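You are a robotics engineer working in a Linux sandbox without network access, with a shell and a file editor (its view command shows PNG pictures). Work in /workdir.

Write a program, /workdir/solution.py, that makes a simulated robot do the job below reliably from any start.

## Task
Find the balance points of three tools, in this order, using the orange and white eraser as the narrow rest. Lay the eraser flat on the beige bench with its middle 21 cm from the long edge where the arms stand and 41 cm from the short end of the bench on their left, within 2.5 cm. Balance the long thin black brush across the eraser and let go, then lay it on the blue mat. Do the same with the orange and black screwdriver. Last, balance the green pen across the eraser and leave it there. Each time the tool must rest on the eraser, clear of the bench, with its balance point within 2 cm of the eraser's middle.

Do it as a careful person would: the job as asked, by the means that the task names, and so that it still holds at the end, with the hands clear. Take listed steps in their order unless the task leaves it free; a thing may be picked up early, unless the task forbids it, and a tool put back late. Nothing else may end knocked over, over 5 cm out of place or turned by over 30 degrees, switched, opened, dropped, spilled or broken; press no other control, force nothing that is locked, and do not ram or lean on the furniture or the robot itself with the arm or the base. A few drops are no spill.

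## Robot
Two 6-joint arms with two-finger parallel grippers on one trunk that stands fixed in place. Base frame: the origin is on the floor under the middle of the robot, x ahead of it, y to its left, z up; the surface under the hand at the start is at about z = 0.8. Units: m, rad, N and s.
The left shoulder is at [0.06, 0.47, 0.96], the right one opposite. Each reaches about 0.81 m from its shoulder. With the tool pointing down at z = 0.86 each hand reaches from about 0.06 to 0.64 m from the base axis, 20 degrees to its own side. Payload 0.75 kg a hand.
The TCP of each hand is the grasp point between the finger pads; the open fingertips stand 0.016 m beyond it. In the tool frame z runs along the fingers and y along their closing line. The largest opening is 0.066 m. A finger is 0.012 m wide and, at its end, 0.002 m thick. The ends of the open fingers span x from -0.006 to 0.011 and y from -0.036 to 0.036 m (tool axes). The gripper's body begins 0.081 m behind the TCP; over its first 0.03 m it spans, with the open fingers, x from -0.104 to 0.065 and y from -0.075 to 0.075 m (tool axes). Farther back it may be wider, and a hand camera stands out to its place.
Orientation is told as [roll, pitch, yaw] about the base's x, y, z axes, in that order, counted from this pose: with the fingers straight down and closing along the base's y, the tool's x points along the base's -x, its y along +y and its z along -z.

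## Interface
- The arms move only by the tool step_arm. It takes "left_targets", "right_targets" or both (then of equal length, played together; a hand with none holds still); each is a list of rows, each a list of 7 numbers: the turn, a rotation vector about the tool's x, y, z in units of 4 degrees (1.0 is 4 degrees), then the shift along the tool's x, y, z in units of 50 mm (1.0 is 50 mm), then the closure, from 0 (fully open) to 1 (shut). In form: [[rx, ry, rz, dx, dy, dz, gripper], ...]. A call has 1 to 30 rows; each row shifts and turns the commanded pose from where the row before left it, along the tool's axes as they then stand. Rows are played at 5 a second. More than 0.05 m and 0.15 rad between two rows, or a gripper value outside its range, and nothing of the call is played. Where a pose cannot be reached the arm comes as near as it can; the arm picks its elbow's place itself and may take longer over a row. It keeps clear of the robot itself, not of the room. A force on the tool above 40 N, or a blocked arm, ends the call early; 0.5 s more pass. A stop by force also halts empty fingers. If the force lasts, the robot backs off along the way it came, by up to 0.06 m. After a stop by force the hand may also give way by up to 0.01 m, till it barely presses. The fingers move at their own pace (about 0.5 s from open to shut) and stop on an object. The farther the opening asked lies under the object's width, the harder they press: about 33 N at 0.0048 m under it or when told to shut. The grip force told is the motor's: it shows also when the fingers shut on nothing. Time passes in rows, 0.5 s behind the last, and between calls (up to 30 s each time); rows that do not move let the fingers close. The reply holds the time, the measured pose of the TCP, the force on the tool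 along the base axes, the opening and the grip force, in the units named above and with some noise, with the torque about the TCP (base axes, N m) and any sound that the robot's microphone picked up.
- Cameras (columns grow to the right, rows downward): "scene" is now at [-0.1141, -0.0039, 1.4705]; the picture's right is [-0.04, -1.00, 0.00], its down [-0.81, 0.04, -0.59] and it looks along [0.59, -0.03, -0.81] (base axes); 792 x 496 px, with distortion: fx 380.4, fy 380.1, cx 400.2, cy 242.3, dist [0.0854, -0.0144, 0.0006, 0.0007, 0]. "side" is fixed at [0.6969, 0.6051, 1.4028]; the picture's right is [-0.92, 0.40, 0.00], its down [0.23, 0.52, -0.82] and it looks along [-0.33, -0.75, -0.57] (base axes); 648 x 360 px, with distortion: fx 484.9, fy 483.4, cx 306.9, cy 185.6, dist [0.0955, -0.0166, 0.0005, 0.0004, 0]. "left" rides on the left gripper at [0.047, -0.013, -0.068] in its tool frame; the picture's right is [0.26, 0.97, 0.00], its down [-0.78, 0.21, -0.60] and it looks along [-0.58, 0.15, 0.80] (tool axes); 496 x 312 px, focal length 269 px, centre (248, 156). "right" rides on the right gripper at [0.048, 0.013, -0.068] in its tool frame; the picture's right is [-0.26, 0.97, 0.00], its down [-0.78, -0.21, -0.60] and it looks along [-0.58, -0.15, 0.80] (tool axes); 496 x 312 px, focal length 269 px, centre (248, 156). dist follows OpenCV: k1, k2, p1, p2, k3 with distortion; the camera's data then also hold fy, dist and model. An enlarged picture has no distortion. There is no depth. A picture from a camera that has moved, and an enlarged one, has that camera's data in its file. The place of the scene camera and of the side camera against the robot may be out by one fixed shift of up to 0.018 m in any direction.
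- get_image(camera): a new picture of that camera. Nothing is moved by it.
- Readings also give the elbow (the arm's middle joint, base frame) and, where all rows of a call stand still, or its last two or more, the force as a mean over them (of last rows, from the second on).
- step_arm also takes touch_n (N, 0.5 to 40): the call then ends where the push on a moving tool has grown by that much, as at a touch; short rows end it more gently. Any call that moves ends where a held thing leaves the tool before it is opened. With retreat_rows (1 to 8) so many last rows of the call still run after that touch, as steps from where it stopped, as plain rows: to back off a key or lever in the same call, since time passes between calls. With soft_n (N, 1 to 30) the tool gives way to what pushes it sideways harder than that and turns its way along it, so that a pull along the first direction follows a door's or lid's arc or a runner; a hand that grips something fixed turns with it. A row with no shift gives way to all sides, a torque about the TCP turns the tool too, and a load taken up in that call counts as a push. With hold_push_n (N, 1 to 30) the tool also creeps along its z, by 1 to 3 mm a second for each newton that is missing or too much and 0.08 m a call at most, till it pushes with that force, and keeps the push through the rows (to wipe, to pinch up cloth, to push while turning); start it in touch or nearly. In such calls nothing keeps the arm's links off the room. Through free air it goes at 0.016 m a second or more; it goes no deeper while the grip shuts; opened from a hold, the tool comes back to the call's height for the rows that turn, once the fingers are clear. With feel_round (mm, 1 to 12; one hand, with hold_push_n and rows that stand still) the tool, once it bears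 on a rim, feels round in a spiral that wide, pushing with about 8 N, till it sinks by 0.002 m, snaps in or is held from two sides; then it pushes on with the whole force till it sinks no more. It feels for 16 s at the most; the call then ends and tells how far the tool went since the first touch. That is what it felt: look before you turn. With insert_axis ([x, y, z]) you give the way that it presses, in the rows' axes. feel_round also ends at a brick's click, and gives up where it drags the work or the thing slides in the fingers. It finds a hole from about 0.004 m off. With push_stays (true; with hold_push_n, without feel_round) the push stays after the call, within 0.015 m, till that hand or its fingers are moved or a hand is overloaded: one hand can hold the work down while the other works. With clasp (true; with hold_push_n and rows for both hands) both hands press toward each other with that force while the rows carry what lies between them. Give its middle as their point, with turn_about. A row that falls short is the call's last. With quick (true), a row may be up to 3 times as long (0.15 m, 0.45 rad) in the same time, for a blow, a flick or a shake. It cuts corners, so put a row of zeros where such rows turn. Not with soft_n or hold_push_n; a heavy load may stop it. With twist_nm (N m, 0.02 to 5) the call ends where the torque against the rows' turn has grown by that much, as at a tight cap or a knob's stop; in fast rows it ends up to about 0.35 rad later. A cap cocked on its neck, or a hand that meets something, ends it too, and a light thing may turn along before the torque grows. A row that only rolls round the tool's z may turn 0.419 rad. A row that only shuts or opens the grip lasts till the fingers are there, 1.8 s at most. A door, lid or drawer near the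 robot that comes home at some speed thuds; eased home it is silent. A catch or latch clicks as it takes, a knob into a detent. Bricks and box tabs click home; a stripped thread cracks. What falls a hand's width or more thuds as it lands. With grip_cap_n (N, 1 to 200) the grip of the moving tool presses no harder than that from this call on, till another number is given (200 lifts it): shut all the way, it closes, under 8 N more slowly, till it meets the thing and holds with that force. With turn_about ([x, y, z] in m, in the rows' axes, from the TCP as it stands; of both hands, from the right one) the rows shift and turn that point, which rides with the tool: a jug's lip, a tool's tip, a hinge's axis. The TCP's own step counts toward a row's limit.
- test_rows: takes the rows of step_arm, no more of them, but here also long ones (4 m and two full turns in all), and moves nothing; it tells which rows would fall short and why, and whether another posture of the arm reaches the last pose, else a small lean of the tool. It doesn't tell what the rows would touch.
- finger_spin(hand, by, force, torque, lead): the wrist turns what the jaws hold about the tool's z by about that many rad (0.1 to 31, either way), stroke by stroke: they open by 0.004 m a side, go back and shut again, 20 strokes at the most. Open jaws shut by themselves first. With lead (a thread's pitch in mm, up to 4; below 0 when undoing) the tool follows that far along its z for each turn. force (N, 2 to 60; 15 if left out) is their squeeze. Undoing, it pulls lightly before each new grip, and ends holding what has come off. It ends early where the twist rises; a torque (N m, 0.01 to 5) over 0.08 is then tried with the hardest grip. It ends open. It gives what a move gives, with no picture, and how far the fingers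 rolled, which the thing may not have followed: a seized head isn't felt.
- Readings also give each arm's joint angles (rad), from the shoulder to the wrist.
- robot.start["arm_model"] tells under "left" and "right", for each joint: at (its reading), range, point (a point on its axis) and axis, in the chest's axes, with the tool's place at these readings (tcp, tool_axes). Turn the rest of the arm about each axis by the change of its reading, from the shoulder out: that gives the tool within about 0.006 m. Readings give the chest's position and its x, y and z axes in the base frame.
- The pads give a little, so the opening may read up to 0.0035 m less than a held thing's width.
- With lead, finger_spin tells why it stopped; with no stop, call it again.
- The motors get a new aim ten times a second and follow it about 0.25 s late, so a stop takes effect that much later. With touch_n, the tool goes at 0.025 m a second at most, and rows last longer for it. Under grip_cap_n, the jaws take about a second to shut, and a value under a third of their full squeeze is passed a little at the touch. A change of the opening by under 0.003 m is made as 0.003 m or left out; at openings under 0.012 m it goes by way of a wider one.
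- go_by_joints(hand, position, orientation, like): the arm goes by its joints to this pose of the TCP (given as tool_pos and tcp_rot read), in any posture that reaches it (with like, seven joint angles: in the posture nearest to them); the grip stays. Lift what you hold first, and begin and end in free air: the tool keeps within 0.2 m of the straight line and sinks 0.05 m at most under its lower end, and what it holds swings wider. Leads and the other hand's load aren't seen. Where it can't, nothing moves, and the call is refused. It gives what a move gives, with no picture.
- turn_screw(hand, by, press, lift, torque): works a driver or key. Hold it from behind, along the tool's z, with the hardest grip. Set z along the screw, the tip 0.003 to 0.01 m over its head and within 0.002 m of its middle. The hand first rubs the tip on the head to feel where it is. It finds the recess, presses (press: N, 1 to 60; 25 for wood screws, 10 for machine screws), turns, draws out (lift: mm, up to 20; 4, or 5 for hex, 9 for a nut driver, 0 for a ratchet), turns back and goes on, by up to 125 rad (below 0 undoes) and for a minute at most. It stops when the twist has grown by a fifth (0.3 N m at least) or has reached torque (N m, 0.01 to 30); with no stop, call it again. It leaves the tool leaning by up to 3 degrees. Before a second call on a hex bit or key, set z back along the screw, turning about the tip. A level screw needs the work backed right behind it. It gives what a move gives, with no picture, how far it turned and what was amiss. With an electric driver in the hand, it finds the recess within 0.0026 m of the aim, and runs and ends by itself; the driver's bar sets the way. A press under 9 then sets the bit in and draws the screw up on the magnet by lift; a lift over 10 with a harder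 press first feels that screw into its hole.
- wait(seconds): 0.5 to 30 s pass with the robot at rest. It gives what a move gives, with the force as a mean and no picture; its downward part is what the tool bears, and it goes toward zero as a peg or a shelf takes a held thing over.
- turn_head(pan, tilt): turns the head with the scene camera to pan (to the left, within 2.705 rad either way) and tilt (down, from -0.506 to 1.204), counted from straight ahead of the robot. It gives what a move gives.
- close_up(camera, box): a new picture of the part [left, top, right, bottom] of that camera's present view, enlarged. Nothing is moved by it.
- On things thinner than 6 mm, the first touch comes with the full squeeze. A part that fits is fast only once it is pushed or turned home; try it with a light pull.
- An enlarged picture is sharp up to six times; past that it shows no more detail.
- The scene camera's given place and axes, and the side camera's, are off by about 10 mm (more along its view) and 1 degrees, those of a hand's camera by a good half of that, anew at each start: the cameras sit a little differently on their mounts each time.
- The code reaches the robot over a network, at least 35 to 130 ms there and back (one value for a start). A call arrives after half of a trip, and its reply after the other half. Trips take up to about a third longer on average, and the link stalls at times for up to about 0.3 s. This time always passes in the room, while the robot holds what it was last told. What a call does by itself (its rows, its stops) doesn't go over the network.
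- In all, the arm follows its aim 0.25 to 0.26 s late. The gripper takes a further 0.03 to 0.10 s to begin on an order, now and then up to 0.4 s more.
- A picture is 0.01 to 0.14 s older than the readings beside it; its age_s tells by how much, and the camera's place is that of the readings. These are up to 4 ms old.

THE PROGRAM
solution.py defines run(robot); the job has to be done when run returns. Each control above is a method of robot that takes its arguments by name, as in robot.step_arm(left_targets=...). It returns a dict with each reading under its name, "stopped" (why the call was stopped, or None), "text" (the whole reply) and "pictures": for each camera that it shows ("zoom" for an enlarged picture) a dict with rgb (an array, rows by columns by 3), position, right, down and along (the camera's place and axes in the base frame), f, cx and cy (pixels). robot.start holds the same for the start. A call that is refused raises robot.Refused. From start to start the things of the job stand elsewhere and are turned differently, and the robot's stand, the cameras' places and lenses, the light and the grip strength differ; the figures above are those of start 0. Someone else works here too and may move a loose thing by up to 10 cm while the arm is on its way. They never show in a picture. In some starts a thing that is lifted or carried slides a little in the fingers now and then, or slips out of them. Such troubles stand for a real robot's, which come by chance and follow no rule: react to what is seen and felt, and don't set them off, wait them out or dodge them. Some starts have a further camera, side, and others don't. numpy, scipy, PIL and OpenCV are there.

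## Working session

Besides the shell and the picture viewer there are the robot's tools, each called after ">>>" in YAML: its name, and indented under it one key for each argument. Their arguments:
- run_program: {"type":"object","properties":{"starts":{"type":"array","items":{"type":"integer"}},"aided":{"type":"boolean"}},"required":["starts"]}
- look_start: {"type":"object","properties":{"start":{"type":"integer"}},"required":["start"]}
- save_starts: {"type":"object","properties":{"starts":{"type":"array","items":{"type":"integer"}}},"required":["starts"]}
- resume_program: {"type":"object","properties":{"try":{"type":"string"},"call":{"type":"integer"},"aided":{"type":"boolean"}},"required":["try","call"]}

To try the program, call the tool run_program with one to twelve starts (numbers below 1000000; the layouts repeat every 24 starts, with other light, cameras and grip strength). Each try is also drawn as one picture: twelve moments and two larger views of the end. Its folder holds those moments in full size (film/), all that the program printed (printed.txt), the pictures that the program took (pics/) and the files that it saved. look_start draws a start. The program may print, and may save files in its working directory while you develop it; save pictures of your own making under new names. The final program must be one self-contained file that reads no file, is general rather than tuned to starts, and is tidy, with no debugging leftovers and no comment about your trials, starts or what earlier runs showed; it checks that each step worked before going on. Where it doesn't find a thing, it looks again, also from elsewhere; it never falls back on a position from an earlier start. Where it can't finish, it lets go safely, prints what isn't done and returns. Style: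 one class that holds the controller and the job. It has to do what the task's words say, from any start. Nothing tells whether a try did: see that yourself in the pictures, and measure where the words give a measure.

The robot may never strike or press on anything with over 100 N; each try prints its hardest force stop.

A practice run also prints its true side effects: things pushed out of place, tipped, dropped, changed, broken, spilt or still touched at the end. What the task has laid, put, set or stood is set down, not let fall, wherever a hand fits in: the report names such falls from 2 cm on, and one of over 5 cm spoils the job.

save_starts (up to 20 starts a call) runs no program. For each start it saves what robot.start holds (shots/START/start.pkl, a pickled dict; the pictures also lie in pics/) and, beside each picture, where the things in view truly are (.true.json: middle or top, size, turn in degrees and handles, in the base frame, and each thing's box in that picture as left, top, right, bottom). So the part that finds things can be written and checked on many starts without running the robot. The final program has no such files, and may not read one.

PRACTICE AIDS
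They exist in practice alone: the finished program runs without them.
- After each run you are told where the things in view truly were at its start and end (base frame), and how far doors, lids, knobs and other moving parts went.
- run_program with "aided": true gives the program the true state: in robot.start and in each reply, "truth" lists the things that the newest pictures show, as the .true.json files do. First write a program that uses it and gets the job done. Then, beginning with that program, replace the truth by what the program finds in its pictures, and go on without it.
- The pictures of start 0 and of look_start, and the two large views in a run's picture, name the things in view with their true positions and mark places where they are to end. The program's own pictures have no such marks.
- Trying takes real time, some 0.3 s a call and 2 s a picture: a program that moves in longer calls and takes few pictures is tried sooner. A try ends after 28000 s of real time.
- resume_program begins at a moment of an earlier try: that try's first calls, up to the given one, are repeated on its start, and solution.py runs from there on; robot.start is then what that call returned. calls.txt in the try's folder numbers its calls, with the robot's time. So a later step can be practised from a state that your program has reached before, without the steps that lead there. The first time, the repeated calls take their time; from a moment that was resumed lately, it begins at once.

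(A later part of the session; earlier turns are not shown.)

```bash
cd /workdir && cat src/g_job.py src/z_dev.py
```

```text
    # ---------------------------------------------------------------- handling

    def underside(self, name):
        """How high a thing's or a hand's lowest point is over the bench."""
        return apply(self.pose(name), corners_of(self.pieces(name)))[:, 2].min() - BENCH_Z

    def approach(self, name, grasp, opening):
        """Close in to just above a thing, looking at each stage; tell whether it has stayed where it was."""
        hand, expected = grasp.hand, self.pose(name)

        def has_stayed(allowed):
            if not (self.look(hand, name) or self.look("scene", name)):
                raise RuntimeError(f"the {name} isn't where it was")
            shift = np.abs(apply(self.pose(name), spine(name)) - apply(expected, spine(name))).max()
            return shift < allowed and on_edge(name, self.pose(name)) == on_edge(name, expected)

        self.park(HANDS[hand == "left"])
        self.withdraw(hand)
        self.hover(hand, unrolled(expected) @ grasp.pose, name)
        if not has_stayed(0.012):
            return False
        self.move(hand, raised(unrolled(self.pose(name)) @ grasp.pose, 0.055), 0.02)
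        self.set_opening(hand, opening)
        if not has_stayed(0.02):
            return False
        self.settle(hand, raised(unrolled(self.pose(name)) @ grasp.pose, 2 * AXIS_HEIGHT[name] + 0.008), 0.003)
        return has_stayed(0.02)

    def pick(self, name, plan):
        """Grip a thing that the hand stands over, and lift it a little."""
        hand, target = plan.grasp.hand, unrolled(self.pose(name)) @ plan.grasp.pose
        if apply(target, corners_of(self.pieces(hand)))[:, 2].min() < BENCH_Z + 0.0045:
            self.touch_down(hand, target)
        else:
            self.settle(hand, raised(target, -0.001))
        self.dev_note("pre-grip", hand, name)  #DEV
        if self.pose(hand)[2, 3] > target[2, 3] + 0.007:
            raise RuntimeError(f"the fingers don't get down beside the {name}")
        in_hand = difference(plan.grasp.pose @ inverse(self.pose(hand)) @ self.pose(name)) * (1, 0, 1, 0, 1, 0)
        self.set_opening(hand, 0)
        self.jostle(name)
        self.assume(name, self.pose(hand) @ inverse(plan.grasp.pose) @ nudge(in_hand), HELD_ERROR, hand)
        self.dev_note("gripped", hand, name)  #DEV
        self.check_grip(name)
        self.move(hand, raised(self.pose(hand), 0.016), 0.006)
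        self.check_hold(name)

    def draw_aside(self, name):
        """Draw the fingertips across a thing's top, which parts it from its neighbours or rolls it off its edge."""
        lies = unrolled(self.pose(name))

        def space(push):
            edges = apply(inverse(self.pose("bench")) @ push, lies[:3, 3])[:2] * (1, -1)
            return min(*edges - 0.02, *(self.gap(name, push @ lies, other) for other in self.others(name)))

        grasp = min(self.grasps(name), key=lambda it: it.cost + strain(self.arms[it.hand], lies[None] @ it.pose)[0])
        push = max((frame(None, side * max(WIDTH[name], 0.014) * lies[:3, 1]) for side in (-1, 1)), key=space)
        hand = grasp.hand
        if self.approach(name, grasp, FULL_OPENING):
            height = apply(self.pose(name), corners_of(self.solids[name]))[:, 2].max() - BENCH_Z
            top = unrolled(self.pose(name)) @ grasp.pose
            top[2, 3] = self.pose(hand)[2, 3] - self.underside(hand) + height
            self.move(hand, raised(top, 0.03))
            self.set_opening(hand, 0)
            self.touch_down(hand, top)
            self.dev_note("on top", hand, name)  #DEV
            self.move(hand, push @ raised(self.pose(hand), -0.004), 0.003)
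            self.dev_note("rolled", hand, name)  #DEV
            self.assume_resting(name, push @ lies)
            self.survey()

    def jostle(self, name):
        """Allow for the things next to this one having been brushed."""
        for other in self.others(name):
            if self.gap(name, self.pose(name), other) < 0.03:
                self.loosen(other, JOSTLE_ERROR)

    def check_grip(self, name):
        if self.opening(self.holder[name]) < 0.003:
            raise RuntimeError(f"the {name} isn't in the fingers")

    def check_hold(self, name, *also):
        """Feel that a thing is still held, see how it sits and where these others are; return those that show."""
        self.check_grip(name)
        self.loosen(name, SLIDE_ERROR)
        return self.look(self.holder[name], name, *also) + self.look("scene", name, *also)

    def present_grasp(self, name):
        """How a thing is held now, leaving out any roll about its own axis."""
        hand = self.holder[name]
        pose = inverse(self.pose(name)) @ self.pose(hand)
        roll = np.arctan(pose[2, 1] / pose[1, 1])
        return SimpleNamespace(hand=hand, pose=frame(turn([-roll, 0, 0])) @ pose, cost=0)

    def carry(self, name, goal):
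        """Carry a held thing low over whatever is in the way, to above its goal."""
        grasp = self.present_grasp(name)
        end = goal @ grasp.pose
        height = self.carry_height(name, grasp, self.pose(grasp.hand), end, self.obstacles(name))
        if not np.isfinite(height):
            raise RuntimeError(f"the {name} can't be carried as it is held")
        for pose, pace in ((self.pose(name), 0.008), (goal, 0.016)):
            riding = lying((*pose[:2, 3], BENCH_Z + AXIS_HEIGHT[name] + height), heading_of(pose), pitch_of(goal))
            self.move(grasp.hand, riding @ grasp.pose, pace)

    def lay(self, name, plan):
        """Carry a held thing to its goal, line it up by sight, set it down and let go."""
        hand = self.holder[name]
        watched = [] if plan.support == "bench" else [plan.support]

        def goal():
            pose = self.pose(plan.support) @ plan.on_support
            if watched and np.linalg.norm(pose[:2, 3] - plan.goal[:2, 3]) > 0.015:
                raise RuntimeError(f"the {plan.support} has moved")
            return lying((*pose[:2, 3], plan.goal[2, 3]), heading_of(pose), pitch_of(plan.goal))

        def target():
            return goal() @ self.present_grasp(name).pose

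        self.carry(name, goal())
        found = self.check_hold(name, *watched)
        if plan.support == "eraser":
            self.settle(hand, raised(target(), 0.006))
            if "eraser" not in found + self.check_hold(name, "eraser") or not self.eraser_in_place():
                raise RuntimeError("the eraser isn't where it was")
            self.settle(hand, raised(target(), 0.003))
            self.dev_note("over", hand, name)  #DEV
            for _ in range(3):
                if self.pose(hand)[2, 3] > target()[2, 3] + 0.0005:
                    self.move(hand, target())
            self.relax(hand)
        else:
            self.touch_down(hand, target())
        self.check_grip(name)
        self.dev_note("set", hand, name)  #DEV
        self.let_go(name)

    def let_go(self, name):
        hand = self.holder[name]
        opening = self.room(name, self.pose(hand), self.obstacles(name)).opening
        self.jostle(name)
        self.assume_resting(name, self.pose(name))
        self.set_opening(hand, max(self.opening(hand) + 0.006, 0.014))
        self.dev_note("loosed", hand, name)  #DEV
        self.set_opening(hand, opening)
        self.dev_note("opened", hand, name)  #DEV
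        self.withdraw(hand)

    def bring(self, name, make_goals):
        """Take a thing to one of its goals, by way of a free place if no single grip serves."""
        relayed = False
        for _ in range(8):
            if on_edge(name, self.pose(name)):
                self.draw_aside(name)
                continue
            goals, grasps = make_goals(name), list(self.grasps(name))
            plan = direct = self.plan(name, goals, grasps)
            if not direct or (direct.cost > 7 and not relayed):
                relay = self.plan(name, self.relay_goals(name, goals), grasps)
                if relay and (not direct or relay.cost + 4 < direct.cost):
                    plan = relay
            if not plan:
                raise RuntimeError(f"the {name} or its place is out of reach")
            self.attempts[plan.grasp.kind] += 1
            if plan.room.clearance < -0.0025:
                self.draw_aside(name)
            elif self.approach(name, plan.grasp, plan.room.opening):
                self.pick(name, plan)
                self.lay(name, plan)
                self.attempts.clear()
                self.hover(plan.grasp.hand, self.pose(plan.grasp.hand), name)
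                self.take_reading(self.robot.wait(seconds=3 if plan.support == "eraser" else 0.5))
                names = [name, "eraser"] if plan.support == "eraser" else [name]
                if name not in self.look(plan.grasp.hand, *names) + self.look("scene", *names):
                    raise RuntimeError(f"the {name} isn't where it was laid")
                if plan is direct:
                    return
                relayed = True
        raise RuntimeError(f"the {name} hasn't got to its place")

    def free_hands(self):
        """Set down whatever is still held, at the nearest free place or else right below."""
        for name in LOOSE:
            hand = self.holder.get(name)
            if not hand:
                continue
            try:
                self.check_hold(name)
                plan = self.plan(name, self.free_goals(name), [self.present_grasp(name)])
                if plan:
                    self.lay(name, plan)
            except RuntimeError as setback:
                print(f"Setback: {setback}.")
            if self.holder[name]:
                if self.opening(hand) > 0.003:
                    self.touch_down(hand, raised(self.pose(hand), -min(self.underside(name), self.underside(hand))))
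                self.let_go(name)

    # ---------------------------------------------------------------- the job

    def eraser_in_place(self):
        eraser = self.pose("eraser")
        return np.linalg.norm(eraser[:2, 3] - self.spot()[:2, 3]) < 0.014 and not on_edge("eraser", eraser)

    def on_mat(self, name):
        return self.mat_inset(self.pose(name)[:3, 3]) > 0.018 and not on_edge(name, self.pose(name))

    def rests_balanced(self, name):
        pose = self.pose(name)
        offset = apply(pose, (self.balance_points[name], 0, 0)) - self.pose("eraser")[:3, 3]
        clear = self.underside(name) > 0.004 and abs(pitch_of(pose)) < 0.075
        return self.eraser_in_place() and clear and np.hypot(*offset[:2]) < 0.016

    def on_eraser(self, name):
        return self.gap(name, self.pose(name), "eraser") < -0.008

    def balance(self, name):
        """Lay a tool across the eraser; if it tips as it was laid, its balance point lies toward the low end."""
        self.bring(name, self.balance_goals)
        pose, corners = self.pose(name), corners_of(self.solids[name])
        rest = apply(inverse(pose), self.pose("eraser")[:3, 3])[0]
        if self.rests_balanced(name):
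            self.balanced.add(name)
            print(f"The {name} balances {1000 * rest:+.0f} mm from its middle toward its tip.")
        elif self.on_eraser(name) and abs(rest - self.balance_points[name]) < 0.016:
            toward_tip = corners[np.argmin(apply(pose, corners)[:, 2]), 0] > rest
            self.balance_points[name] += 0.005 if toward_tip else -0.005
            print(f"The {name} has tipped toward its {'tip' if toward_tip else 'back end'}.")
        else:
            print(f"The {name} doesn't lie on the eraser as it should.")

    def next_step(self):
        """What to do next as things now lie: a function and its arguments, or None when all is done."""
        for name in TOOLS[:2]:
            if name in self.balanced and not self.on_mat(name):
                return self.bring, name, self.mat_goals
        due = next((name for name in TOOLS[:2] if name not in self.balanced), "pen")
        in_place = self.eraser_in_place()
        if in_place and due in self.balanced and self.rests_balanced(due):
            return None
        for name in TOOLS:
            distance = self.spot_distance(apply(self.pose(name), spine(name)), 0.011 if name == due else 0.075).min()
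            if (distance < WIDTH[name] / 2 + 0.016 or self.on_eraser(name)) and (name != due or not in_place):
                return self.bring, name, self.free_goals
        return (self.balance, due) if in_place else (self.bring, "eraser", self.spot_goals)

    def undone(self):
        """The parts of the job that aren't done, in words."""
        if self.missing():
            return [f"the {name} isn't found" for name in self.missing()]
        parts = [f"the {name} hasn't been balanced" for name in TOOLS[:2] if name not in self.balanced]
        parts += [f"the {name} isn't on the mat" for name in TOOLS[:2] if not self.on_mat(name)]
        parts += [] if self.eraser_in_place() else ["the eraser isn't at its spot"]
        return parts + ([] if self.rests_balanced("pen") else ["the pen isn't balanced"])

    def run(self):
        for hand in HANDS:
            self.hand_view(hand, self.robot.start["pictures"][hand])
        unsure, setbacks = True, 0
        for _ in range(MAX_STEPS):
            try:
                if unsure or not self.next_step():
                    self.free_hands()
                    self.survey()
                    unsure = False
                step = self.next_step()
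                if not step:
                    print("Done: the brush and the screwdriver lie on the mat, and the pen is balanced.")
                    return
                step[0](*step[1:])
                setbacks = 0
            except (RuntimeError, self.robot.Refused) as setback:
                print(f"Setback: {setback}.")
                unsure, setbacks = True, setbacks + 1
                if setbacks > 5:
                    break
        try:
            self.free_hands()
            for hand in HANDS:
                self.park(hand)
        except (RuntimeError, self.robot.Refused) as setback:
            print(f"Setback: {setback}.")
        print("Not done: " + "; ".join(self.undone()) + ".")


def run(robot):
    BalanceJob(robot).run()


# ---- development wrapper
import os, time, pickle, traceback
np.set_printoptions(precision=1, suppress=True, linewidth=220)
UU = np.r_[[1000] * 3, [57.3] * 3]
class Spy:
    def __init__(s, r):
        s._r = r; s.start = r.start; s.Refused = r.Refused; s.truth = {}; s.n = 0; s.upd(r.start)
    def upd(s, r):
        for t in r.get('truth', []) or []:
            if 'centre' in t: s.truth[t['name'].split()[-1]] = dict(t, n=s.n)
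            elif t['name'] == 'test bench': s.truth['bench'] = dict(centre=[0.255, t['top'][1] + .86, .8], yaw=0, tilt=0, n=s.n)
        return r
    def __getattr__(s, k):
        def f(**a):
            s.n += 1
            return s.upd(getattr(s._r, k)(**a))
        return f
class DevJob(BalanceJob):
    NOTES = False
    def __init__(s, r):
        s.f = open('dev.txt', 'w', buffering=1); s.im = None; os.makedirs('ov', exist_ok=True); super().__init__(Spy(r))
    def dev(s, t): print(f"[{s.robot.n:3d} {s.reading['time']:5.0f}] {t}", file=s.f)
    def make_view(s, camera, picture):
        v = super().make_view(camera, picture); v.n = s.robot.n; v.k = 1.6 if camera in HANDS else 1
        v.im = cv2.resize(np.uint8(v.rgb[..., ::-1]), None, fx=v.k, fy=v.k)
        c, _ = cv2.findContours(np.uint8(s.cover(v, HANDS, 0)), cv2.RETR_LIST, cv2.CHAIN_APPROX_NONE)
        cv2.drawContours(v.im, [np.int32(k * v.k) for k in c], -1, (255, 0, 255), 1)
        cv2.putText(v.im, f'{v.n} {camera}', (5, 25), 0, .8, (0, 0, 255), 2); s.flush(v)
        return v
    def flush(s, v): cv2.imwrite(f'ov_{v.n:03d}_{v.camera}.jpg', v.im)
    def dev_fit(s, v, name, hidden, pose, edges, matched, surprise):
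        s.dev(f"      fit {v.camera} {name} {matched}/{edges.sought} m{surprise:.0f}")
        ok = matched >= max(25, .5 * edges.sought) and surprise <= 45
        for p in edge_points(v.lens, pose, s.pieces(name), hidden)[1]:
            cv2.circle(v.im, tuple(int(x) for x in ((p + .5) * v.k - .5) * 16), 14, (255, 255, 0) if ok else (0, 0, 255), -1, cv2.LINE_AA, 4)
        s.flush(v)
    def dev_dump(s, v, name, hidden): pass
    def locate(s, v, name):
        if s.robot.truth.get(name, {}).get('n') == s.robot.n:
            D = {k: x for k, x in s.__dict__.items() if k in ('angles', 'mounts', 'arms', 'state', 'spread', 'anchors', 'holder', 'blocks')}
            D['reading'] = {k: x for k, x in s.reading.items() if k not in ('pictures', 'truth')}
            with open('looks.pkl', 'ab') as f: pickle.dump((v.n, v.camera, name, D, v.lens, v.told, cv2.imencode('.png', np.uint8(v.rgb))[1], s.robot.truth), f)
        return super().locate(v, name)
    def where(s, n):
        p = s.pose(n); t = s.robot.truth.get(n)
        o = f"{n} {p[:3, 3] * 1000} h{np.degrees(heading_of(p)):.1f} p{np.degrees(np.arcsin(p[2, 0])):.1f}" + (' EDGE' if on_edge(n, p) else '')
        if t: o += f" ERR {(p[:3, 3] - t['centre']) * 1000} h{np.degrees(wrap(heading_of(p) - np.radians(t.get('yaw', 0)))):.1f} tilt {t.get('tilt')} {t.get('foot_top_z')}" + ('' if t['n'] == s.robot.n else ' (old)')
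        if s.holder.get(n): q = inverse(s.pose(s.holder[n])) @ p; o += f" inhand {q[:3, 3] * 1000} {q[1:3, 0] * 57.3}"
        return o
    def look(s, camera, *names):
        r = super().look(camera, *names)
        for n in names: s.dev(f"  look {camera} {'' if n in r else 'MISSED '}{s.where(n)}")
        return r
    def dev_note(s, tag, hand, name):
        if s.NOTES and s.robot.truth: s.make_view(hand, s.robot.get_image(camera=hand)['pictures'][hand])
        T = s.robot.truth
        s.dev(f" {tag} {hand} w{s.opening(hand) * 1000:.1f} g{s.reading[hand + '_grip_force']} tips {s.underside(hand) * 1000:.1f} F{s.reading[hand + '_force']} {s.where(name)}" + (f" TRUE {T[name]['centre']} {T[name].get('yaw')} eraser {T['eraser']['centre']} {T['eraser'].get('yaw')}" if s.NOTES and T else ''))
    def move(s, hand, goal, pace=0.03):
        d = (goal[:3, 3] - s.pose(hand)[:3, 3]) * 1000
        super().move(hand, goal, pace); p = s.pose(hand)
        s.dev(f"    move {hand} by {d} err {(p[:3, 3] - goal[:3, 3]) * 1000} {difference(inverse(goal) @ p)[3:] * 57.3} tips {s.underside(hand) * 1000:.1f} F{s.reading[hand + '_force']} lag {(s.angles[hand] - s.aims[hand]) * 1000} w{s.opening(hand) * 1000:.1f}")
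    def take_reading(s, r):
        super().take_reading(r)
        x = [l for l in r['text'].split('\n') if not l.startswith(('left', 'right', 'time', 'chest', 'head', 'truth', 'stops so'))]
        if r['stopped'] or x: s.dev(f"!! {r['stopped']} {str(x)[:300]}")
    def plan(s, name, goals, grasps):
        t = time.process_time(); p = super().plan(name, goals, grasps)
        if p: g = p.grasp.pose; s.dev(f"plan {name}->{goals.support} cost {p.cost:.1f} {p.grasp.hand} at {g[:3, 3] * 1000} way {-np.sign(g[0, 0])} tilt {np.degrees(np.arccos(-g[2, 2])):.0f} open {p.room.opening * 1000:.0f} clear {p.room.clearance * 1000:.0f} goal {p.goal[:3, 3] * 1000} h{np.degrees(heading_of(p.goal)):.0f} q {backward(s.arms[p.grasp.hand], np.array([s.pose(name) @ g, p.goal @ g]))[:, 2:].round(2).tolist()} ({time.process_time() - t:.1f}s)")
        else: s.dev(f"plan {name}->{goals.support} none")
        return p
    def survey(s):
        s.dev('SURVEY'); super().survey(); s.dev('  ' + s.where('bench'))
    def balance(s, name):
        super().balance(name); T = s.robot.truth
        e = apply(inverse(s.pose(name)), s.pose('eraser')[:3, 3]) * 1000
        o = f"BAL {name} {name in s.balanced} under {s.underside(name) * 1000:.1f} pitch {np.degrees(np.arcsin(s.pose(name)[2, 0])):.1f} eraser at {e[:2]}"
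        if T: o += f" true {(apply(inverse(lying(T[name]['centre'], np.radians(T[name].get('yaw', 0)))), T['eraser']['centre']) * 1000)[:2]} tilt {T[name].get('tilt')} {T[name]['foot_top_z']}"
        s.dev(o); print(o)
def run(robot):
    J = DevJob(robot)
    try: J.run()
    finally:
        for h in HANDS: J.dev(f"{h} joints {J.state[J.blocks[h, 'joints']] * 57.3} mount {J.state[J.blocks[h, 'mount']] * UU}")
        J.dev(f"cpu {time.process_time():.0f}")
```

```bash
cd /workdir && cat src/c_est.py src/d_see.py
```

```text
class BalanceJob:
    """The controller and the job."""

    def __init__(self, robot):
        self.robot = robot
        self.reading = robot.start
        self.overview = robot.start["pictures"]["scene"]
        self.arms = {hand: arm_sizes(robot.start, hand) for hand in HANDS}
        self.angles = {hand: self.read_angles(hand) for hand in HANDS}
        self.aims = dict(self.angles)
        self.closures = dict.fromkeys(HANDS, 0.0)
        self.parked = set()
        self.mounts = {hand: inverse(self.read_pose(hand)) @ camera_frame(robot.start["pictures"][hand])
                       for hand in HANDS}
        self.finger_fits = dict.fromkeys(HANDS, 0)
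        self.solids = {name: solid(name) for name in THINGS}
        self.clouds = {name: cloud(self.solids[name], 0.004) for name in LOOSE}
        self.clouds["hand"] = cloud(HAND_BODY[:3], 0.012)
        self.clutter = np.zeros((0, 3))
        self.balance_points = dict(BALANCE_GUESS)
        self.balanced = set()
        self.attempts = Counter()
        keys = ["scene", "flaw", *THINGS, *itertools.product(HANDS, ("joints", "slack", "mount"))]
        self.blocks = {key: slice(6 * i, 6 * i + 6) for i, key in enumerate(keys)}
        self.state = np.zeros(6 * len(keys))
        self.spread = np.zeros((len(self.state),) * 2)
        self.anchors = {}
        self.holder = {}
        self.forget("scene", SCENE_ERROR)
        for hand in HANDS:
            self.forget((hand, "joints"), JOINT_ERROR)
            self.forget((hand, "slack"), SLACK_ERROR)
            self.forget((hand, "mount"), MOUNT_ERROR)

    # ---------------------------------------------------------------- the filter

    def forget(self, key, errors):
        block = self.blocks[key]
        self.state[block] = 0
        self.spread[block, :] = self.spread[:, block] = 0
        self.spread[block, block] = np.diag(np.square(errors))

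    def loosen(self, key, errors):
        block = self.blocks[key]
        self.spread[block, block] += np.diag(np.square(errors))

    def assume(self, name, pose, errors, hand=None):
        """Take a thing to be at this pose, lying free or riding in a hand."""
        self.holder[name] = hand
        self.anchors[name] = inverse(self.pose(hand)) @ pose if hand else pose
        self.forget(name, errors)

    def belief(self):
        return self.state.copy(), self.spread.copy(), dict(self.anchors)

    def believe(self, belief):
        self.state, self.spread, self.anchors = belief

    def take_reading(self, reply):
        """Keep a reply's readings; an arm's slack changes the more, the farther it has moved."""
        self.reading = reply
        for hand in HANDS:
            before, self.angles[hand] = self.angles[hand], self.read_angles(hand)
            kept = np.exp(-np.abs(self.angles[hand] - before).sum() / 1.5)
            block = self.blocks[hand, "slack"]
            self.state[block] *= kept
            self.spread[block, :] *= kept
            self.spread[:, block] *= kept
            self.loosen((hand, "slack"), SLACK_ERROR * np.sqrt(1 - kept ** 2))

    def opening(self, hand):
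        return self.reading[hand + "_grip_width"]

    def read_pose(self, hand):
        rotation = Rotation.from_euler("xyz", self.reading[hand + "_tcp_rot"]).as_matrix()
        return frame(rotation @ DOWN, self.reading[hand + "_tool_pos"])

    def read_angles(self, hand):
        return backward(self.arms[hand], self.read_pose(hand)[None])[0]

    def pose(self, name, state=None):
        """Where a thing or a hand truly is; a hand's reading is corrected for joint offsets and slack."""
        state = self.state if state is None else state
        if name in HANDS:
            pose = forward(self.arms[name], self.angles[name] + state[self.blocks[name, "joints"]])
            slack = state[self.blocks[name, "slack"]]
            return frame(turn(slack[3:]) @ pose[:3, :3], pose[:3, 3] + slack[:3])
        pose = self.anchors[name] @ nudge(state[self.blocks[name]])
        return self.pose(self.holder[name], state) @ pose if self.holder[name] else pose

    def camera_pose(self, view, state=None):
        state = self.state if state is None else state
        if view.camera in HANDS:
            mount = self.mounts[view.camera] @ nudge(state[self.blocks[view.camera, "mount"]])
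            return self.pose(view.camera, state) @ mount
        return view.told @ nudge(state[self.blocks["scene"]])

    def pieces(self, name):
        return fingers(self.opening(name), DARK) if name in HANDS else self.solids[name]

    def fit(self, view, name, hidden, seed=None, reaches=(12, 8, 5, 3)):
        """Fit a model's edges to the picture by an iterated Kalman update, without keeping it."""
        self.forget("flaw", FLAW_ERROR)
        arms = {view.camera, name, self.holder.get(name)}
        active = np.r_[tuple(block for key, block in self.blocks.items()
                             if key in (view.camera, name, "flaw") or key[0] in arms)]

        def relative(state):
            flaw = nudge(state[self.blocks["flaw"]])
            return inverse(self.camera_pose(view, state)) @ self.pose(name, state) @ flaw

        state, unit = self.state, 1e-5 * np.eye(len(self.state))
        link = np.zeros((6, len(state)))
        pose = relative(state) if seed is None else inverse(self.camera_pose(view)) @ seed
        for reach in reaches:
            edges = match_edges(view, pose, self.pieces(name), hidden, reach)
            if len(edges.points) < 12:
                return None
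            misses, _, noise = edge_errors(view.lens, pose, edges)
            pose = relative(state)
            for i in active:
                link[:, i] = difference(inverse(pose) @ relative(state + unit[i])) / 1e-5
            prior = link @ self.spread @ link.T
            for _ in range(2):
                weights = min(1, 30 / len(misses)) / (noise ** 2 + (3 * misses / reach) ** 2)
                misses, slopes, _ = edge_errors(view.lens, pose, edges)
                weighted = slopes.T * weights - np.outer(slopes.T @ weights, weights) / (weights.sum() + 10)
                information = weighted @ slopes
                gain = self.spread @ link.T @ np.linalg.inv(np.eye(6) + information @ prior)
                state = self.state + gain @ (weighted @ misses + information @ link @ (state - self.state))
                pose = relative(state)
                misses, _, noise = edge_errors(view.lens, pose, edges)
        change = link @ (state - self.state)
        surprise = change @ np.linalg.solve(prior, change)
        hits = np.abs(misses) < 2.5 * noise
        matched, worth = hits.sum(), edges.worth[hits].sum()
        self.dev_fit(view, name, hidden, pose, edges, matched, surprise)  #DEV
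        if matched < max(25, 0.5 * edges.sought) or surprise > 45:
            return None
        spread = self.spread - gain @ information @ link @ self.spread
        return SimpleNamespace(belief=(state, (spread + spread.T) / 2, dict(self.anchors)), pose=self.pose(name, state),
                               share=matched / edges.sought, merit=1.5 * worth - 0.5 * edges.full_worth,
                               whole=worth / edges.full_worth)

    # ---------------------------------------------------------------- seeing

    def make_view(self, camera, picture):
        rgb = np.float32(picture["rgb"])
        lens = SimpleNamespace(f=picture["f"], centre=np.array([picture["cx"], picture["cy"]]) - 0.5)
        view = SimpleNamespace(camera=camera, rgb=rgb, lens=lens, told=camera_frame(picture))
        on_bench = np.zeros(rgb.shape[:2], np.uint8)
        bench = self.pose("bench") if "bench" in self.anchors else lying((0.3, 0.2, BENCH_Z), 0)
        paint(on_bench, lens, inverse(self.camera_pose(view)) @ bench, self.solids["bench"])
        view.shares = colour_shares(rgb, on_bench > 0)
        return view

    def hand_view(self, hand, picture=None):
        """A picture from a hand's camera; the fingers in the first ones show how it sits on its mount."""
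        view = self.make_view(hand, picture or self.robot.get_image(camera=hand)["pictures"][hand])
        if self.finger_fits[hand] < 3 and self.opening(hand) > 0.035:
            reaches = (5, 3) if self.finger_fits[hand] else (40, 30, 20, 10, 5, 3)
            fit = self.fit(view, hand, self.cover(view, [], 0), reaches=reaches)
            if fit and fit.share > 0.75:
                self.believe(fit.belief)
                self.finger_fits[hand] += 1
        return view

    def scene_view(self, place, half_width):
        """An enlarged picture from the head's camera, centred on a place as far as its view allows."""
        whole = self.overview
        seen = apply(inverse(camera_frame(whole) @ nudge(self.state[self.blocks["scene"]])), place)
        ray = seen[:2] / seen[2]
        middle = (whole["cx"], whole["cy"]) + whole["f"] * ray * (1 + whole.get("dist", [0])[0] * ray @ ray)
        size = np.array(whole["rgb"].shape[1::-1])
        half = size * min(whole["f"] * half_width / seen[2] / size[0], 0.5)
        middle = np.clip(middle, half, size - half)
        part = [int(edge) for edge in (*(middle - half), *(middle + half))]
        return self.make_view("scene", self.robot.close_up(camera="scene", box=part)["pictures"]["zoom"])

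    def limbs(self, hand):
        """The hand's body, forearm and upper arm as convex pieces in the tool frame."""
        arm = self.arms[hand]
        elbow, shoulder = apply(inverse(self.pose(hand)), [self.reading[hand + "_elbow"], arm.shoulder])
        cube = box(*[(-0.035, 0.035)] * 3)
        return HAND_BODY + [(np.vstack([cube + elbow, cube + end]), HIDDEN) for end in ((0, 0, -arm.last), shoulder)]

    def cover(self, view, names, margin):
        """The pixels that these hands and things take up."""
        canvas = np.full(view.rgb.shape[:2], EMPTY, np.uint8)
        to_camera = inverse(self.camera_pose(view))
        for name in names:
            pieces = self.pieces(name) + (self.limbs(name) if name in HANDS and name != view.camera else [])
            paint(canvas, view.lens, to_camera @ self.pose(name), pieces, margin)
        return canvas != EMPTY

    def hidden(self, view, name):
        """The pixels where something else is in front of a thing."""
        height = self.pose(name)[2, 3] if name in self.anchors else BENCH_Z
        higher = [other for other in self.others(name) if self.pose(other)[2, 3] > height]
        return self.cover(view, [*HANDS, *higher], 3)

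    def others(self, name):
        return [other for other in LOOSE if other != name and other in self.anchors]

    def assume_resting(self, name, pose):
        """Take a thing to lie here: flat on the bench, unless something may be under it."""
        flat = resting(name, (*pose[:2, 3], BENCH_Z), heading_of(pose))
        if on_edge(name, pose):
            flat = raised(flat, WIDTH[name] / 2 - AXIS_HEIGHT[name]) @ QUARTER_ROLL
        if name == "mat":
            self.assume(name, flat, FLAT_ERROR)
        elif any(self.gap(name, flat, other) < 0.002 for other in self.others(name)):
            self.assume(name, flat if name == "eraser" else raised(flat, 0.01), LEANING_ERROR)
        elif "mat" in self.anchors and self.mat_inset(apply(flat, spine(name))).max() > -0.01:
            self.assume(name, raised(flat, 0.0025), np.maximum(LYING_ERROR, LEANING_ERROR / 6))
        else:
            self.assume(name, flat, LYING_ERROR)

    def confirm(self, view, names):
        """Learn from those things that the picture shows where they are expected."""
        for name in names:
            fit = self.fit(view, name, self.hidden(view, name), reaches=(8, 4, 3)) if name in self.anchors else None
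            if fit and fit.share > 0.7:
                self.believe(fit.belief)

    def in_full_view(self, view, name, pose):
        pixels = from_above(view, self.camera_pose(view), apply(pose, corners_of(self.solids[name]))[None])
        return in_sight(self.cover(view, HANDS, 0), pixels).mean() > (0.4 if name == "mat" else 0.9)

    def fit_afresh(self, view, name, hidden, finds):
        """Fit a thing that has slid in the fingers or left its place; on its edge it must fit clearly better."""
        held, fits = self.holder[name], []
        seeds = [find.pose if held else unrolled(find.pose) for find in finds if find.score > (0.2 if held else 0.35)]
        if name in FLAT_SIDED and not held:
            seeds += [seed @ QUARTER_ROLL for seed in seeds]
        for seed in seeds:
            before = self.belief()
            if held:
                self.loosen(name, 8 * SLIDE_ERROR)
            else:
                self.assume_resting(name, seed)
            fits.append(self.fit(view, name, hidden, seed, (20, 12, 8, 5, 3)))
            self.believe(before)
        return max(filter(None, fits), key=lambda fit: fit.merit * (1 - 0.15 * on_edge(name, fit.pose)), default=None)

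    def locate(self, view, name):
        """Find a thing in a picture, where it is expected or else near there; tell whether it shows."""
        hidden, held = self.hidden(view, name), self.holder[name]
        widely = view.camera == "scene" and not held
        fit, moved = self.fit(view, name, hidden), None
        if not fit or fit.whole < 0.93:
            headings = np.arange(0, 360, 4) if widely else (0,) if held else (0, -4, 4, -8, 8)
            finds = search(view, self.camera_pose(view), self.pieces(name), hidden, self.pose(name),
                           [0.13 if widely else 0.06] * 2, np.radians(headings))
            for f in finds: self.dev(f"   search {name} {f.score:.2f} {difference(inverse(self.pose(name)) @ f.pose) * UU}")  #DEV
            shifted = finds[0].score > 0.2 and self.fit(view, name, hidden, finds[0].pose)
            fit = shifted if beats(shifted, fit, 0.07) else fit
            if not fit or fit.whole < 0.85:
                moved = self.fit_afresh(view, name, hidden, finds)
        self.dev(f"   locate {name} {[f and (round(f.merit), round(float(f.share), 2), round(float(f.whole), 2), bool(on_edge(name, f.pose))) for f in (fit, moved)]}")  #DEV
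        if beats(moved, fit, 0.12):
            sure = held or (self.in_full_view(view, name, moved.pose) and (widely or moved.share > 0.85))
            fit = moved if sure else None
        if fit:
            self.believe(fit.belief)
        return bool(fit)

    def look(self, camera, *names):
        """Take a picture of these things; return the names of those that it shows."""
        if camera in HANDS:
            view = self.hand_view(camera)
        else:
            view = self.scene_view(self.pose(names[0])[:3, 3], 0.26 if "mat" in names else 0.16)
        found = [name for name in names if self.locate(view, name)]
        if found:
            self.confirm(view, [name for name in THINGS if name not in names and not self.holder.get(name)])
        return found

    def find_bench(self, view):
        """Find the beige top's near left corner."""
        xs, ys = np.arange(0.1, 0.7, 0.003), np.arange(0.8, -0.3, -0.003)
        pixels = from_above(view, self.camera_pose(view), box(xs, ys, (BENCH_Z,)).reshape(len(xs), len(ys), 3))
        beige = sample(view.shares[BEIGE], pixels) * in_sight(self.cover(view, HANDS, 3), pixels) > 0.5
        beige = cv2.morphologyEx(np.uint8(beige), cv2.MORPH_OPEN, np.ones((5, 5), np.uint8))
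        count, labels, stats, _ = cv2.connectedComponentsWithStats(beige)
        if count < 2:
            return
        top = labels == 1 + np.argmax(stats[1:, cv2.CC_STAT_AREA])
        front = np.percentile(xs[top.argmax(axis=0)[top.any(axis=0)]], 30)
        left = np.percentile(ys[top.argmax(axis=1)[top.any(axis=1)]], 70)
        self.assume("bench", lying((front, left, BENCH_Z), 0), FLAT_ERROR)
        corner = self.scene_view((front + 0.12, left - 0.15, BENCH_Z), 0.3)
        fit = self.fit(corner, "bench", self.hidden(corner, "bench"), reaches=(24, 12, 6, 3))
        if fit and fit.share > 0.65:
            self.believe(fit.belief)
        else:
            del self.anchors["bench"]

    def find(self, name, views):
        """Seek a thing over the whole bench, and check the likeliest places in a closer picture."""
        middle = resting(name, (0.5, -0.05, BENCH_Z), 0)
        headings = np.radians(np.arange(0, 180 if name == "mat" else 360, 4))
        finds = [search(view, self.camera_pose(view), self.pieces(name), self.hidden(view, name), middle,
                        (0.36, 0.62), headings)[0] for view in views]
        for find in sorted(finds, key=lambda find: -find.score):
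            self.dev(f"   find {name} {find.score:.2f} {find.pose[:2, 3].round(3)}")  #DEV
            if find.score > 0.35:
                self.assume_resting(name, find.pose)
                if self.look("scene", name) or (find.view.camera in HANDS and self.locate(find.view, name)):
                    return
                del self.anchors[name]

    def map_clutter(self, views):
        """Note where the bench is covered by things that aren't the job's."""
        xs, ys = np.arange(0.015, 0.65, 0.005), -np.arange(0.015, 1.15, 0.005)
        places = apply(self.pose("bench"), box(xs, ys, (0,))).reshape(len(xs), len(ys), 3)
        covered = np.zeros(places.shape[:2], bool)
        for view in views:
            pixels = from_above(view, self.camera_pose(view), places)
            known = self.cover(view, [*HANDS, *(name for name in self.anchors if name != "bench")], 4)
            covered |= (1 - sample(view.shares[BEIGE], pixels)) * in_sight(known, pixels) > 0.7
        covered = cv2.morphologyEx(np.uint8(covered), cv2.MORPH_OPEN, np.ones((5, 5), np.uint8)) > 0
        feet = places[::2, ::2][covered[::2, ::2]]
        self.clutter = np.vstack([feet + (0, 0, height) for height in np.linspace(0, CLUTTER_HEIGHT, 8)])

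    def turn_head(self, pan, tilt):
        if np.abs(np.subtract(self.reading["head pan, tilt"], (pan, tilt))).max() > 0.02:
            self.take_reading(self.robot.turn_head(pan=pan, tilt=tilt))
            self.take_reading(self.robot.wait(seconds=0.5))
            self.overview = self.robot.get_image(camera="scene")["pictures"]["scene"]
            self.loosen("scene", SCENE_ERROR / 3)

    def missing(self):
        return [name for name in ("bench", "screwdriver", "pen", "brush", "eraser", "mat") if name not in self.anchors]

    def survey(self):
        """With the arms out of the way, find everything; what doesn't show is sought from elsewhere."""
        for hand in HANDS:
            self.park(hand)
        self.turn_head(*HEAD_POSES[0])
        for name in THINGS[:0:-1]:
            if name in self.anchors and not self.look("scene", name):
                del self.anchors[name]
        for head_pose in HEAD_POSES:
            if self.missing():
                self.turn_head(*head_pose)
                self.scan_with_head()
        self.turn_head(*HEAD_POSES[0])
        for hand in HANDS:
            if self.missing() and "bench" in self.anchors:
                self.scan_with_hand(hand)
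        if self.missing():
            raise RuntimeError("can't find the " + " or the ".join(self.missing()))

    def scan_with_head(self):
        views = [self.scene_view((0.47, y, BENCH_Z), 0.46) for y in (0.17, -0.27)]
        if "bench" not in self.anchors:
            self.find_bench(views[0])
        if "bench" in self.anchors:
            for name in self.missing():
                self.find(name, views)
            for view in views:
                self.confirm(view, ["bench"])
            self.map_clutter(views)

    def scan_with_hand(self, hand):
        side = np.sign(self.arms[hand].shoulder[1])
        for x, y, heading in ((0.27, 0.35, 0), (0.27, 0.15, 0), (0.45, 0.3, 0.8)):
            if self.missing():
                self.move(hand, lying((x, side * y, 1.02), -side * heading) @ frame(DOWN))
                view = self.hand_view(hand)
                for name in self.missing():
                    self.find(name, [view])
        self.park(hand)
```

```bash
cd /workdir && cat t12.py ed.py lg.sh checks.py x_tmp.py; ls runs | tail -20; cat t6.py
```

```text
from vis import *
import json,glob,sys
os.chdir('/workdir/pics'); rng=np.random.default_rng(0); tot={n:[] for n in LOOSE}; L={}
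for st in range(24):
    start=pickle.load(open(f'../shots/{st}/start.pkl','rb')); T=[]
    for f in glob.glob(f'../shots/{st}/pics/*.true.json'): T+=json.load(open(f))['things']
    J=DevJob(SimpleNamespace(start=dict(start,truth=T),Refused=None)); T=J.robot.truth; o=f'{st:2d} '; L[st]=T
    for n in LOOSE:
        if n not in T: o+=f'{n} ? '; continue
        G=list(J.grasps(n)); p=resting(n,(*T[n]['centre'][:2],.8),np.radians(T[n]['yaw']))
        a=rng.uniform(0,2*np.pi,200); r=rng.uniform(.05,.1,200); r[0]=0
        P=np.array([frame(None,(ri*np.cos(ai),ri*np.sin(ai),0))@p for ai,ri in zip(a,r)])
        c=np.min([strain(J.arms[g.hand],P@g.pose)+g.cost for g in G],axis=0); f=np.mean(~np.isfinite(c)); tot[n].append(f)
        o+=f"{n[:3]} {p[0,3]:.2f},{p[1,3]:+.2f} c{c[0]:5.1f} {f:4.2f} | "
    print(o)
print({n:np.mean(v).round(3) for n,v in tot.items()}, J.arms['left'])
pickle.dump(L,open('../layouts.pkl','wb'))
def sub(f, a, b, n=1):
    s = open('/workdir/src/'+f).read()
    assert s.count(a) >= 1, (f, a)
    assert n == 0 or s.count(a) == n, (f, a, s.count(a))
    open('/workdir/src/'+f, 'w').write(s.replace(a, b))
def block(f, start, end, new):
    s = open('/workdir/src/'+f).read()
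    a = s.index(start); b = s.index(end, a + 1) if end else len(s)
    open('/workdir/src/'+f, 'w').write(s[:a] + new + s[b:])
#!/bin/bash
# lg.sh run from to [exclude-regex]
awk -v a=$2 -v b=$3 '{n=substr($0,2,4)+0} n>=a && n<=b' runs/$1/dev.txt | grep -v "${4:-      fit\|locate\|search}" | sed 's/  */ /g; s/ lag \[[^]]*\]//' | cut -c1-${W:-230}
import sys, os, glob
from PIL import Image, ImageDraw
out=sys.argv[1]; rows=[]
for d in sys.argv[2:]:
    calls=[l.split() for l in open(d+'/calls.txt')]
    pics=sorted(f for f in glob.glob(d+'/pics/*.png') if not os.path.basename(f).startswith('000'))
    pc=[int(c[0]) for c in calls if c[3] in('get_image','close_up')]
    if len(pc)!=len(pics): print(d,len(pc),len(pics))
    of=dict(zip(pc,pics)); ims=[]
    for i,c in enumerate(calls):
        if c[3]=='wait' and float(c[1])-float(calls[i-1][1])>2.8:
            im=Image.open(of[int(c[0])+2]).convert('RGB'); w,h=im.size
            im=im.crop((0,h*0.2,w,h*0.8)).resize((480,180))
            ImageDraw.Draw(im).text((3,3),f"{os.path.basename(d)} {c[1]}s",fill=(255,0,0))
            ims.append(im)
    rows.append(ims)
W=max(map(len,rows))
M=Image.new('RGB',(480*W,180*len(rows)))
for r,ims in enumerate(rows):
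    for c,im in enumerate(ims): M.paste(im,(480*c,180*r))
M.save(out)
DevJob.NOTES=True
MAX_STEPS=20
_init=DevJob.__init__
def _i(s,r):
    _init(s,r); s.once=set()
    s.mode = 'guess' if r.start['truth'] and s.robot.truth['bench']['centre'][1] < 0.35 else 'off'
    print('mode',s.mode)
    if s.mode=='guess':
        s.balance_points.update(brush=0.016, screwdriver=-0.033, pen=-0.016)
DevJob.__init__=_i
_pick=DevJob.pick
def _p(s,name,plan):
    if s.mode=='off' and plan.support=='eraser' and name not in s.once:
        s.once.add(name)
        d=frame(None,({'brush':0.04,'screwdriver':-0.025,'pen':0.02}[name],0,0))
        plan.goal=plan.goal@d; plan.on_support=plan.on_support@d
    _pick(s,name,plan)
DevJob.pick=_p
_lg=DevJob.let_go
def _l(s,name):
    _lg(s,name)
    if s.mode=='off' and name=='brush' and 'brush' in s.once and 'flip' not in s.once:
        s.once.add('flip'); s.assume_resting(name,s.pose(name)@lying((-.04,0,0),np.pi))
DevJob.let_go=_l
016_start20
016_start21
016_start22
016_start23
017_start18
018_start18
018_start37
018_start42
019_start36
019_start37
019_start38
019_start39
019_start40
019_start41
019_start42
019_start43
019_start44
019_start45
019_start46
019_start47
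# offline planning check on the saved layouts
from vis import *
import json,glob,sys
os.chdir('/workdir/pics')
class P(DevJob):
    def dev(s,t): print('  ',t)
for st in map(int,sys.argv[1:]):
    start=pickle.load(open(f'../shots/{st}/start.pkl','rb')); T=[]
    for f in glob.glob(f'../shots/{st}/pics/*.true.json'): T+=json.load(open(f))['things']
    J=P(SimpleNamespace(start=dict(start,truth=T),Refused=None)); T=J.robot.truth
    if any(n not in T for n in THINGS): print(st,'missing',[n for n in THINGS if n not in T]); continue
    for n in THINGS: J.assume(n,lying(T[n]['centre'],np.radians(T[n]['yaw'])),LYING_ERROR)
    yL=T['bench']['centre'][1]; J.clutter=box(np.arange(.48,.8,.01),yL-.785+np.arange(-.15,.131,.01),np.linspace(.8,.87,8))
    print(st,'yL',yL,'mat',T['mat']['centre'],T['mat']['yaw'])
    def pick(n,p): return True
    def lay(n,p):
        J.assume(n,p.goal,LYING_ERROR)
        if p.support=='mat': print('      inset',J.mat_inset(apply(p.goal,spine(n))).min().round(3),J.mat_inset(p.goal[:3,3]).round(3))
    J.pick=pick; J.approach=lambda *a:True; J.hover=lambda *a:0; J.lay=lay; J.look=lambda c,*n:list(n); J.robot.wait=lambda **k:start; J.take_reading=lambda r:0; J.robot.truth={}
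    for i in range(12):
        s=J.next_step()
        if not s: break
        try: s[0](*s[1:])
        except RuntimeError as e: print(e); break
```

>>> look_start:
  start: 47

```text
time: 0.0
left_tool_pos: [0.2878, 0.0391, 1.0368]
left_tcp_rot: [0.014, 0.007, -0.003]
left_force: [-0.4, 1.1, -1.3]
left_torque: [0.01, -0.01, 0.01]
left_grip_width: 0.066
left_grip_force: 0.1
left_joint angles: [1.084, 0.485, 0.0, 0.955, 0.0, 1.716, 1.08]
left_elbow: [0.15, 0.3003, 1.1979]
right_tool_pos: [0.3678, -0.2856, 1.0325]
right_tcp_rot: [-0.001, 0.009, 0.0]
right_force: [0.3, -0.2, -0.1]
right_torque: [-0.03, 0.04, 0.0]
right_grip_width: 0.066
right_grip_force: 0.1
right_joint angles: [0.538, 0.009, 0.0, 1.653, 0.003, 1.491, 0.538]
right_elbow: [0.113, -0.438, 1.259]
chest position: [-0.0, 0.0001, 0.96]
chest axes: [[1.0, -0.0004, 0.0], [0.0004, 1.0, 0.0], [0.0, 0.0, 1.0]]
head pan, tilt: [-0.115, 0.904]
pictures: runs/021_start47/pics/000_scene.png, runs/021_start47/pics/000_right.png, runs/021_start47/pics/000_left.png, runs/021_start47/pics/000_side.png
```

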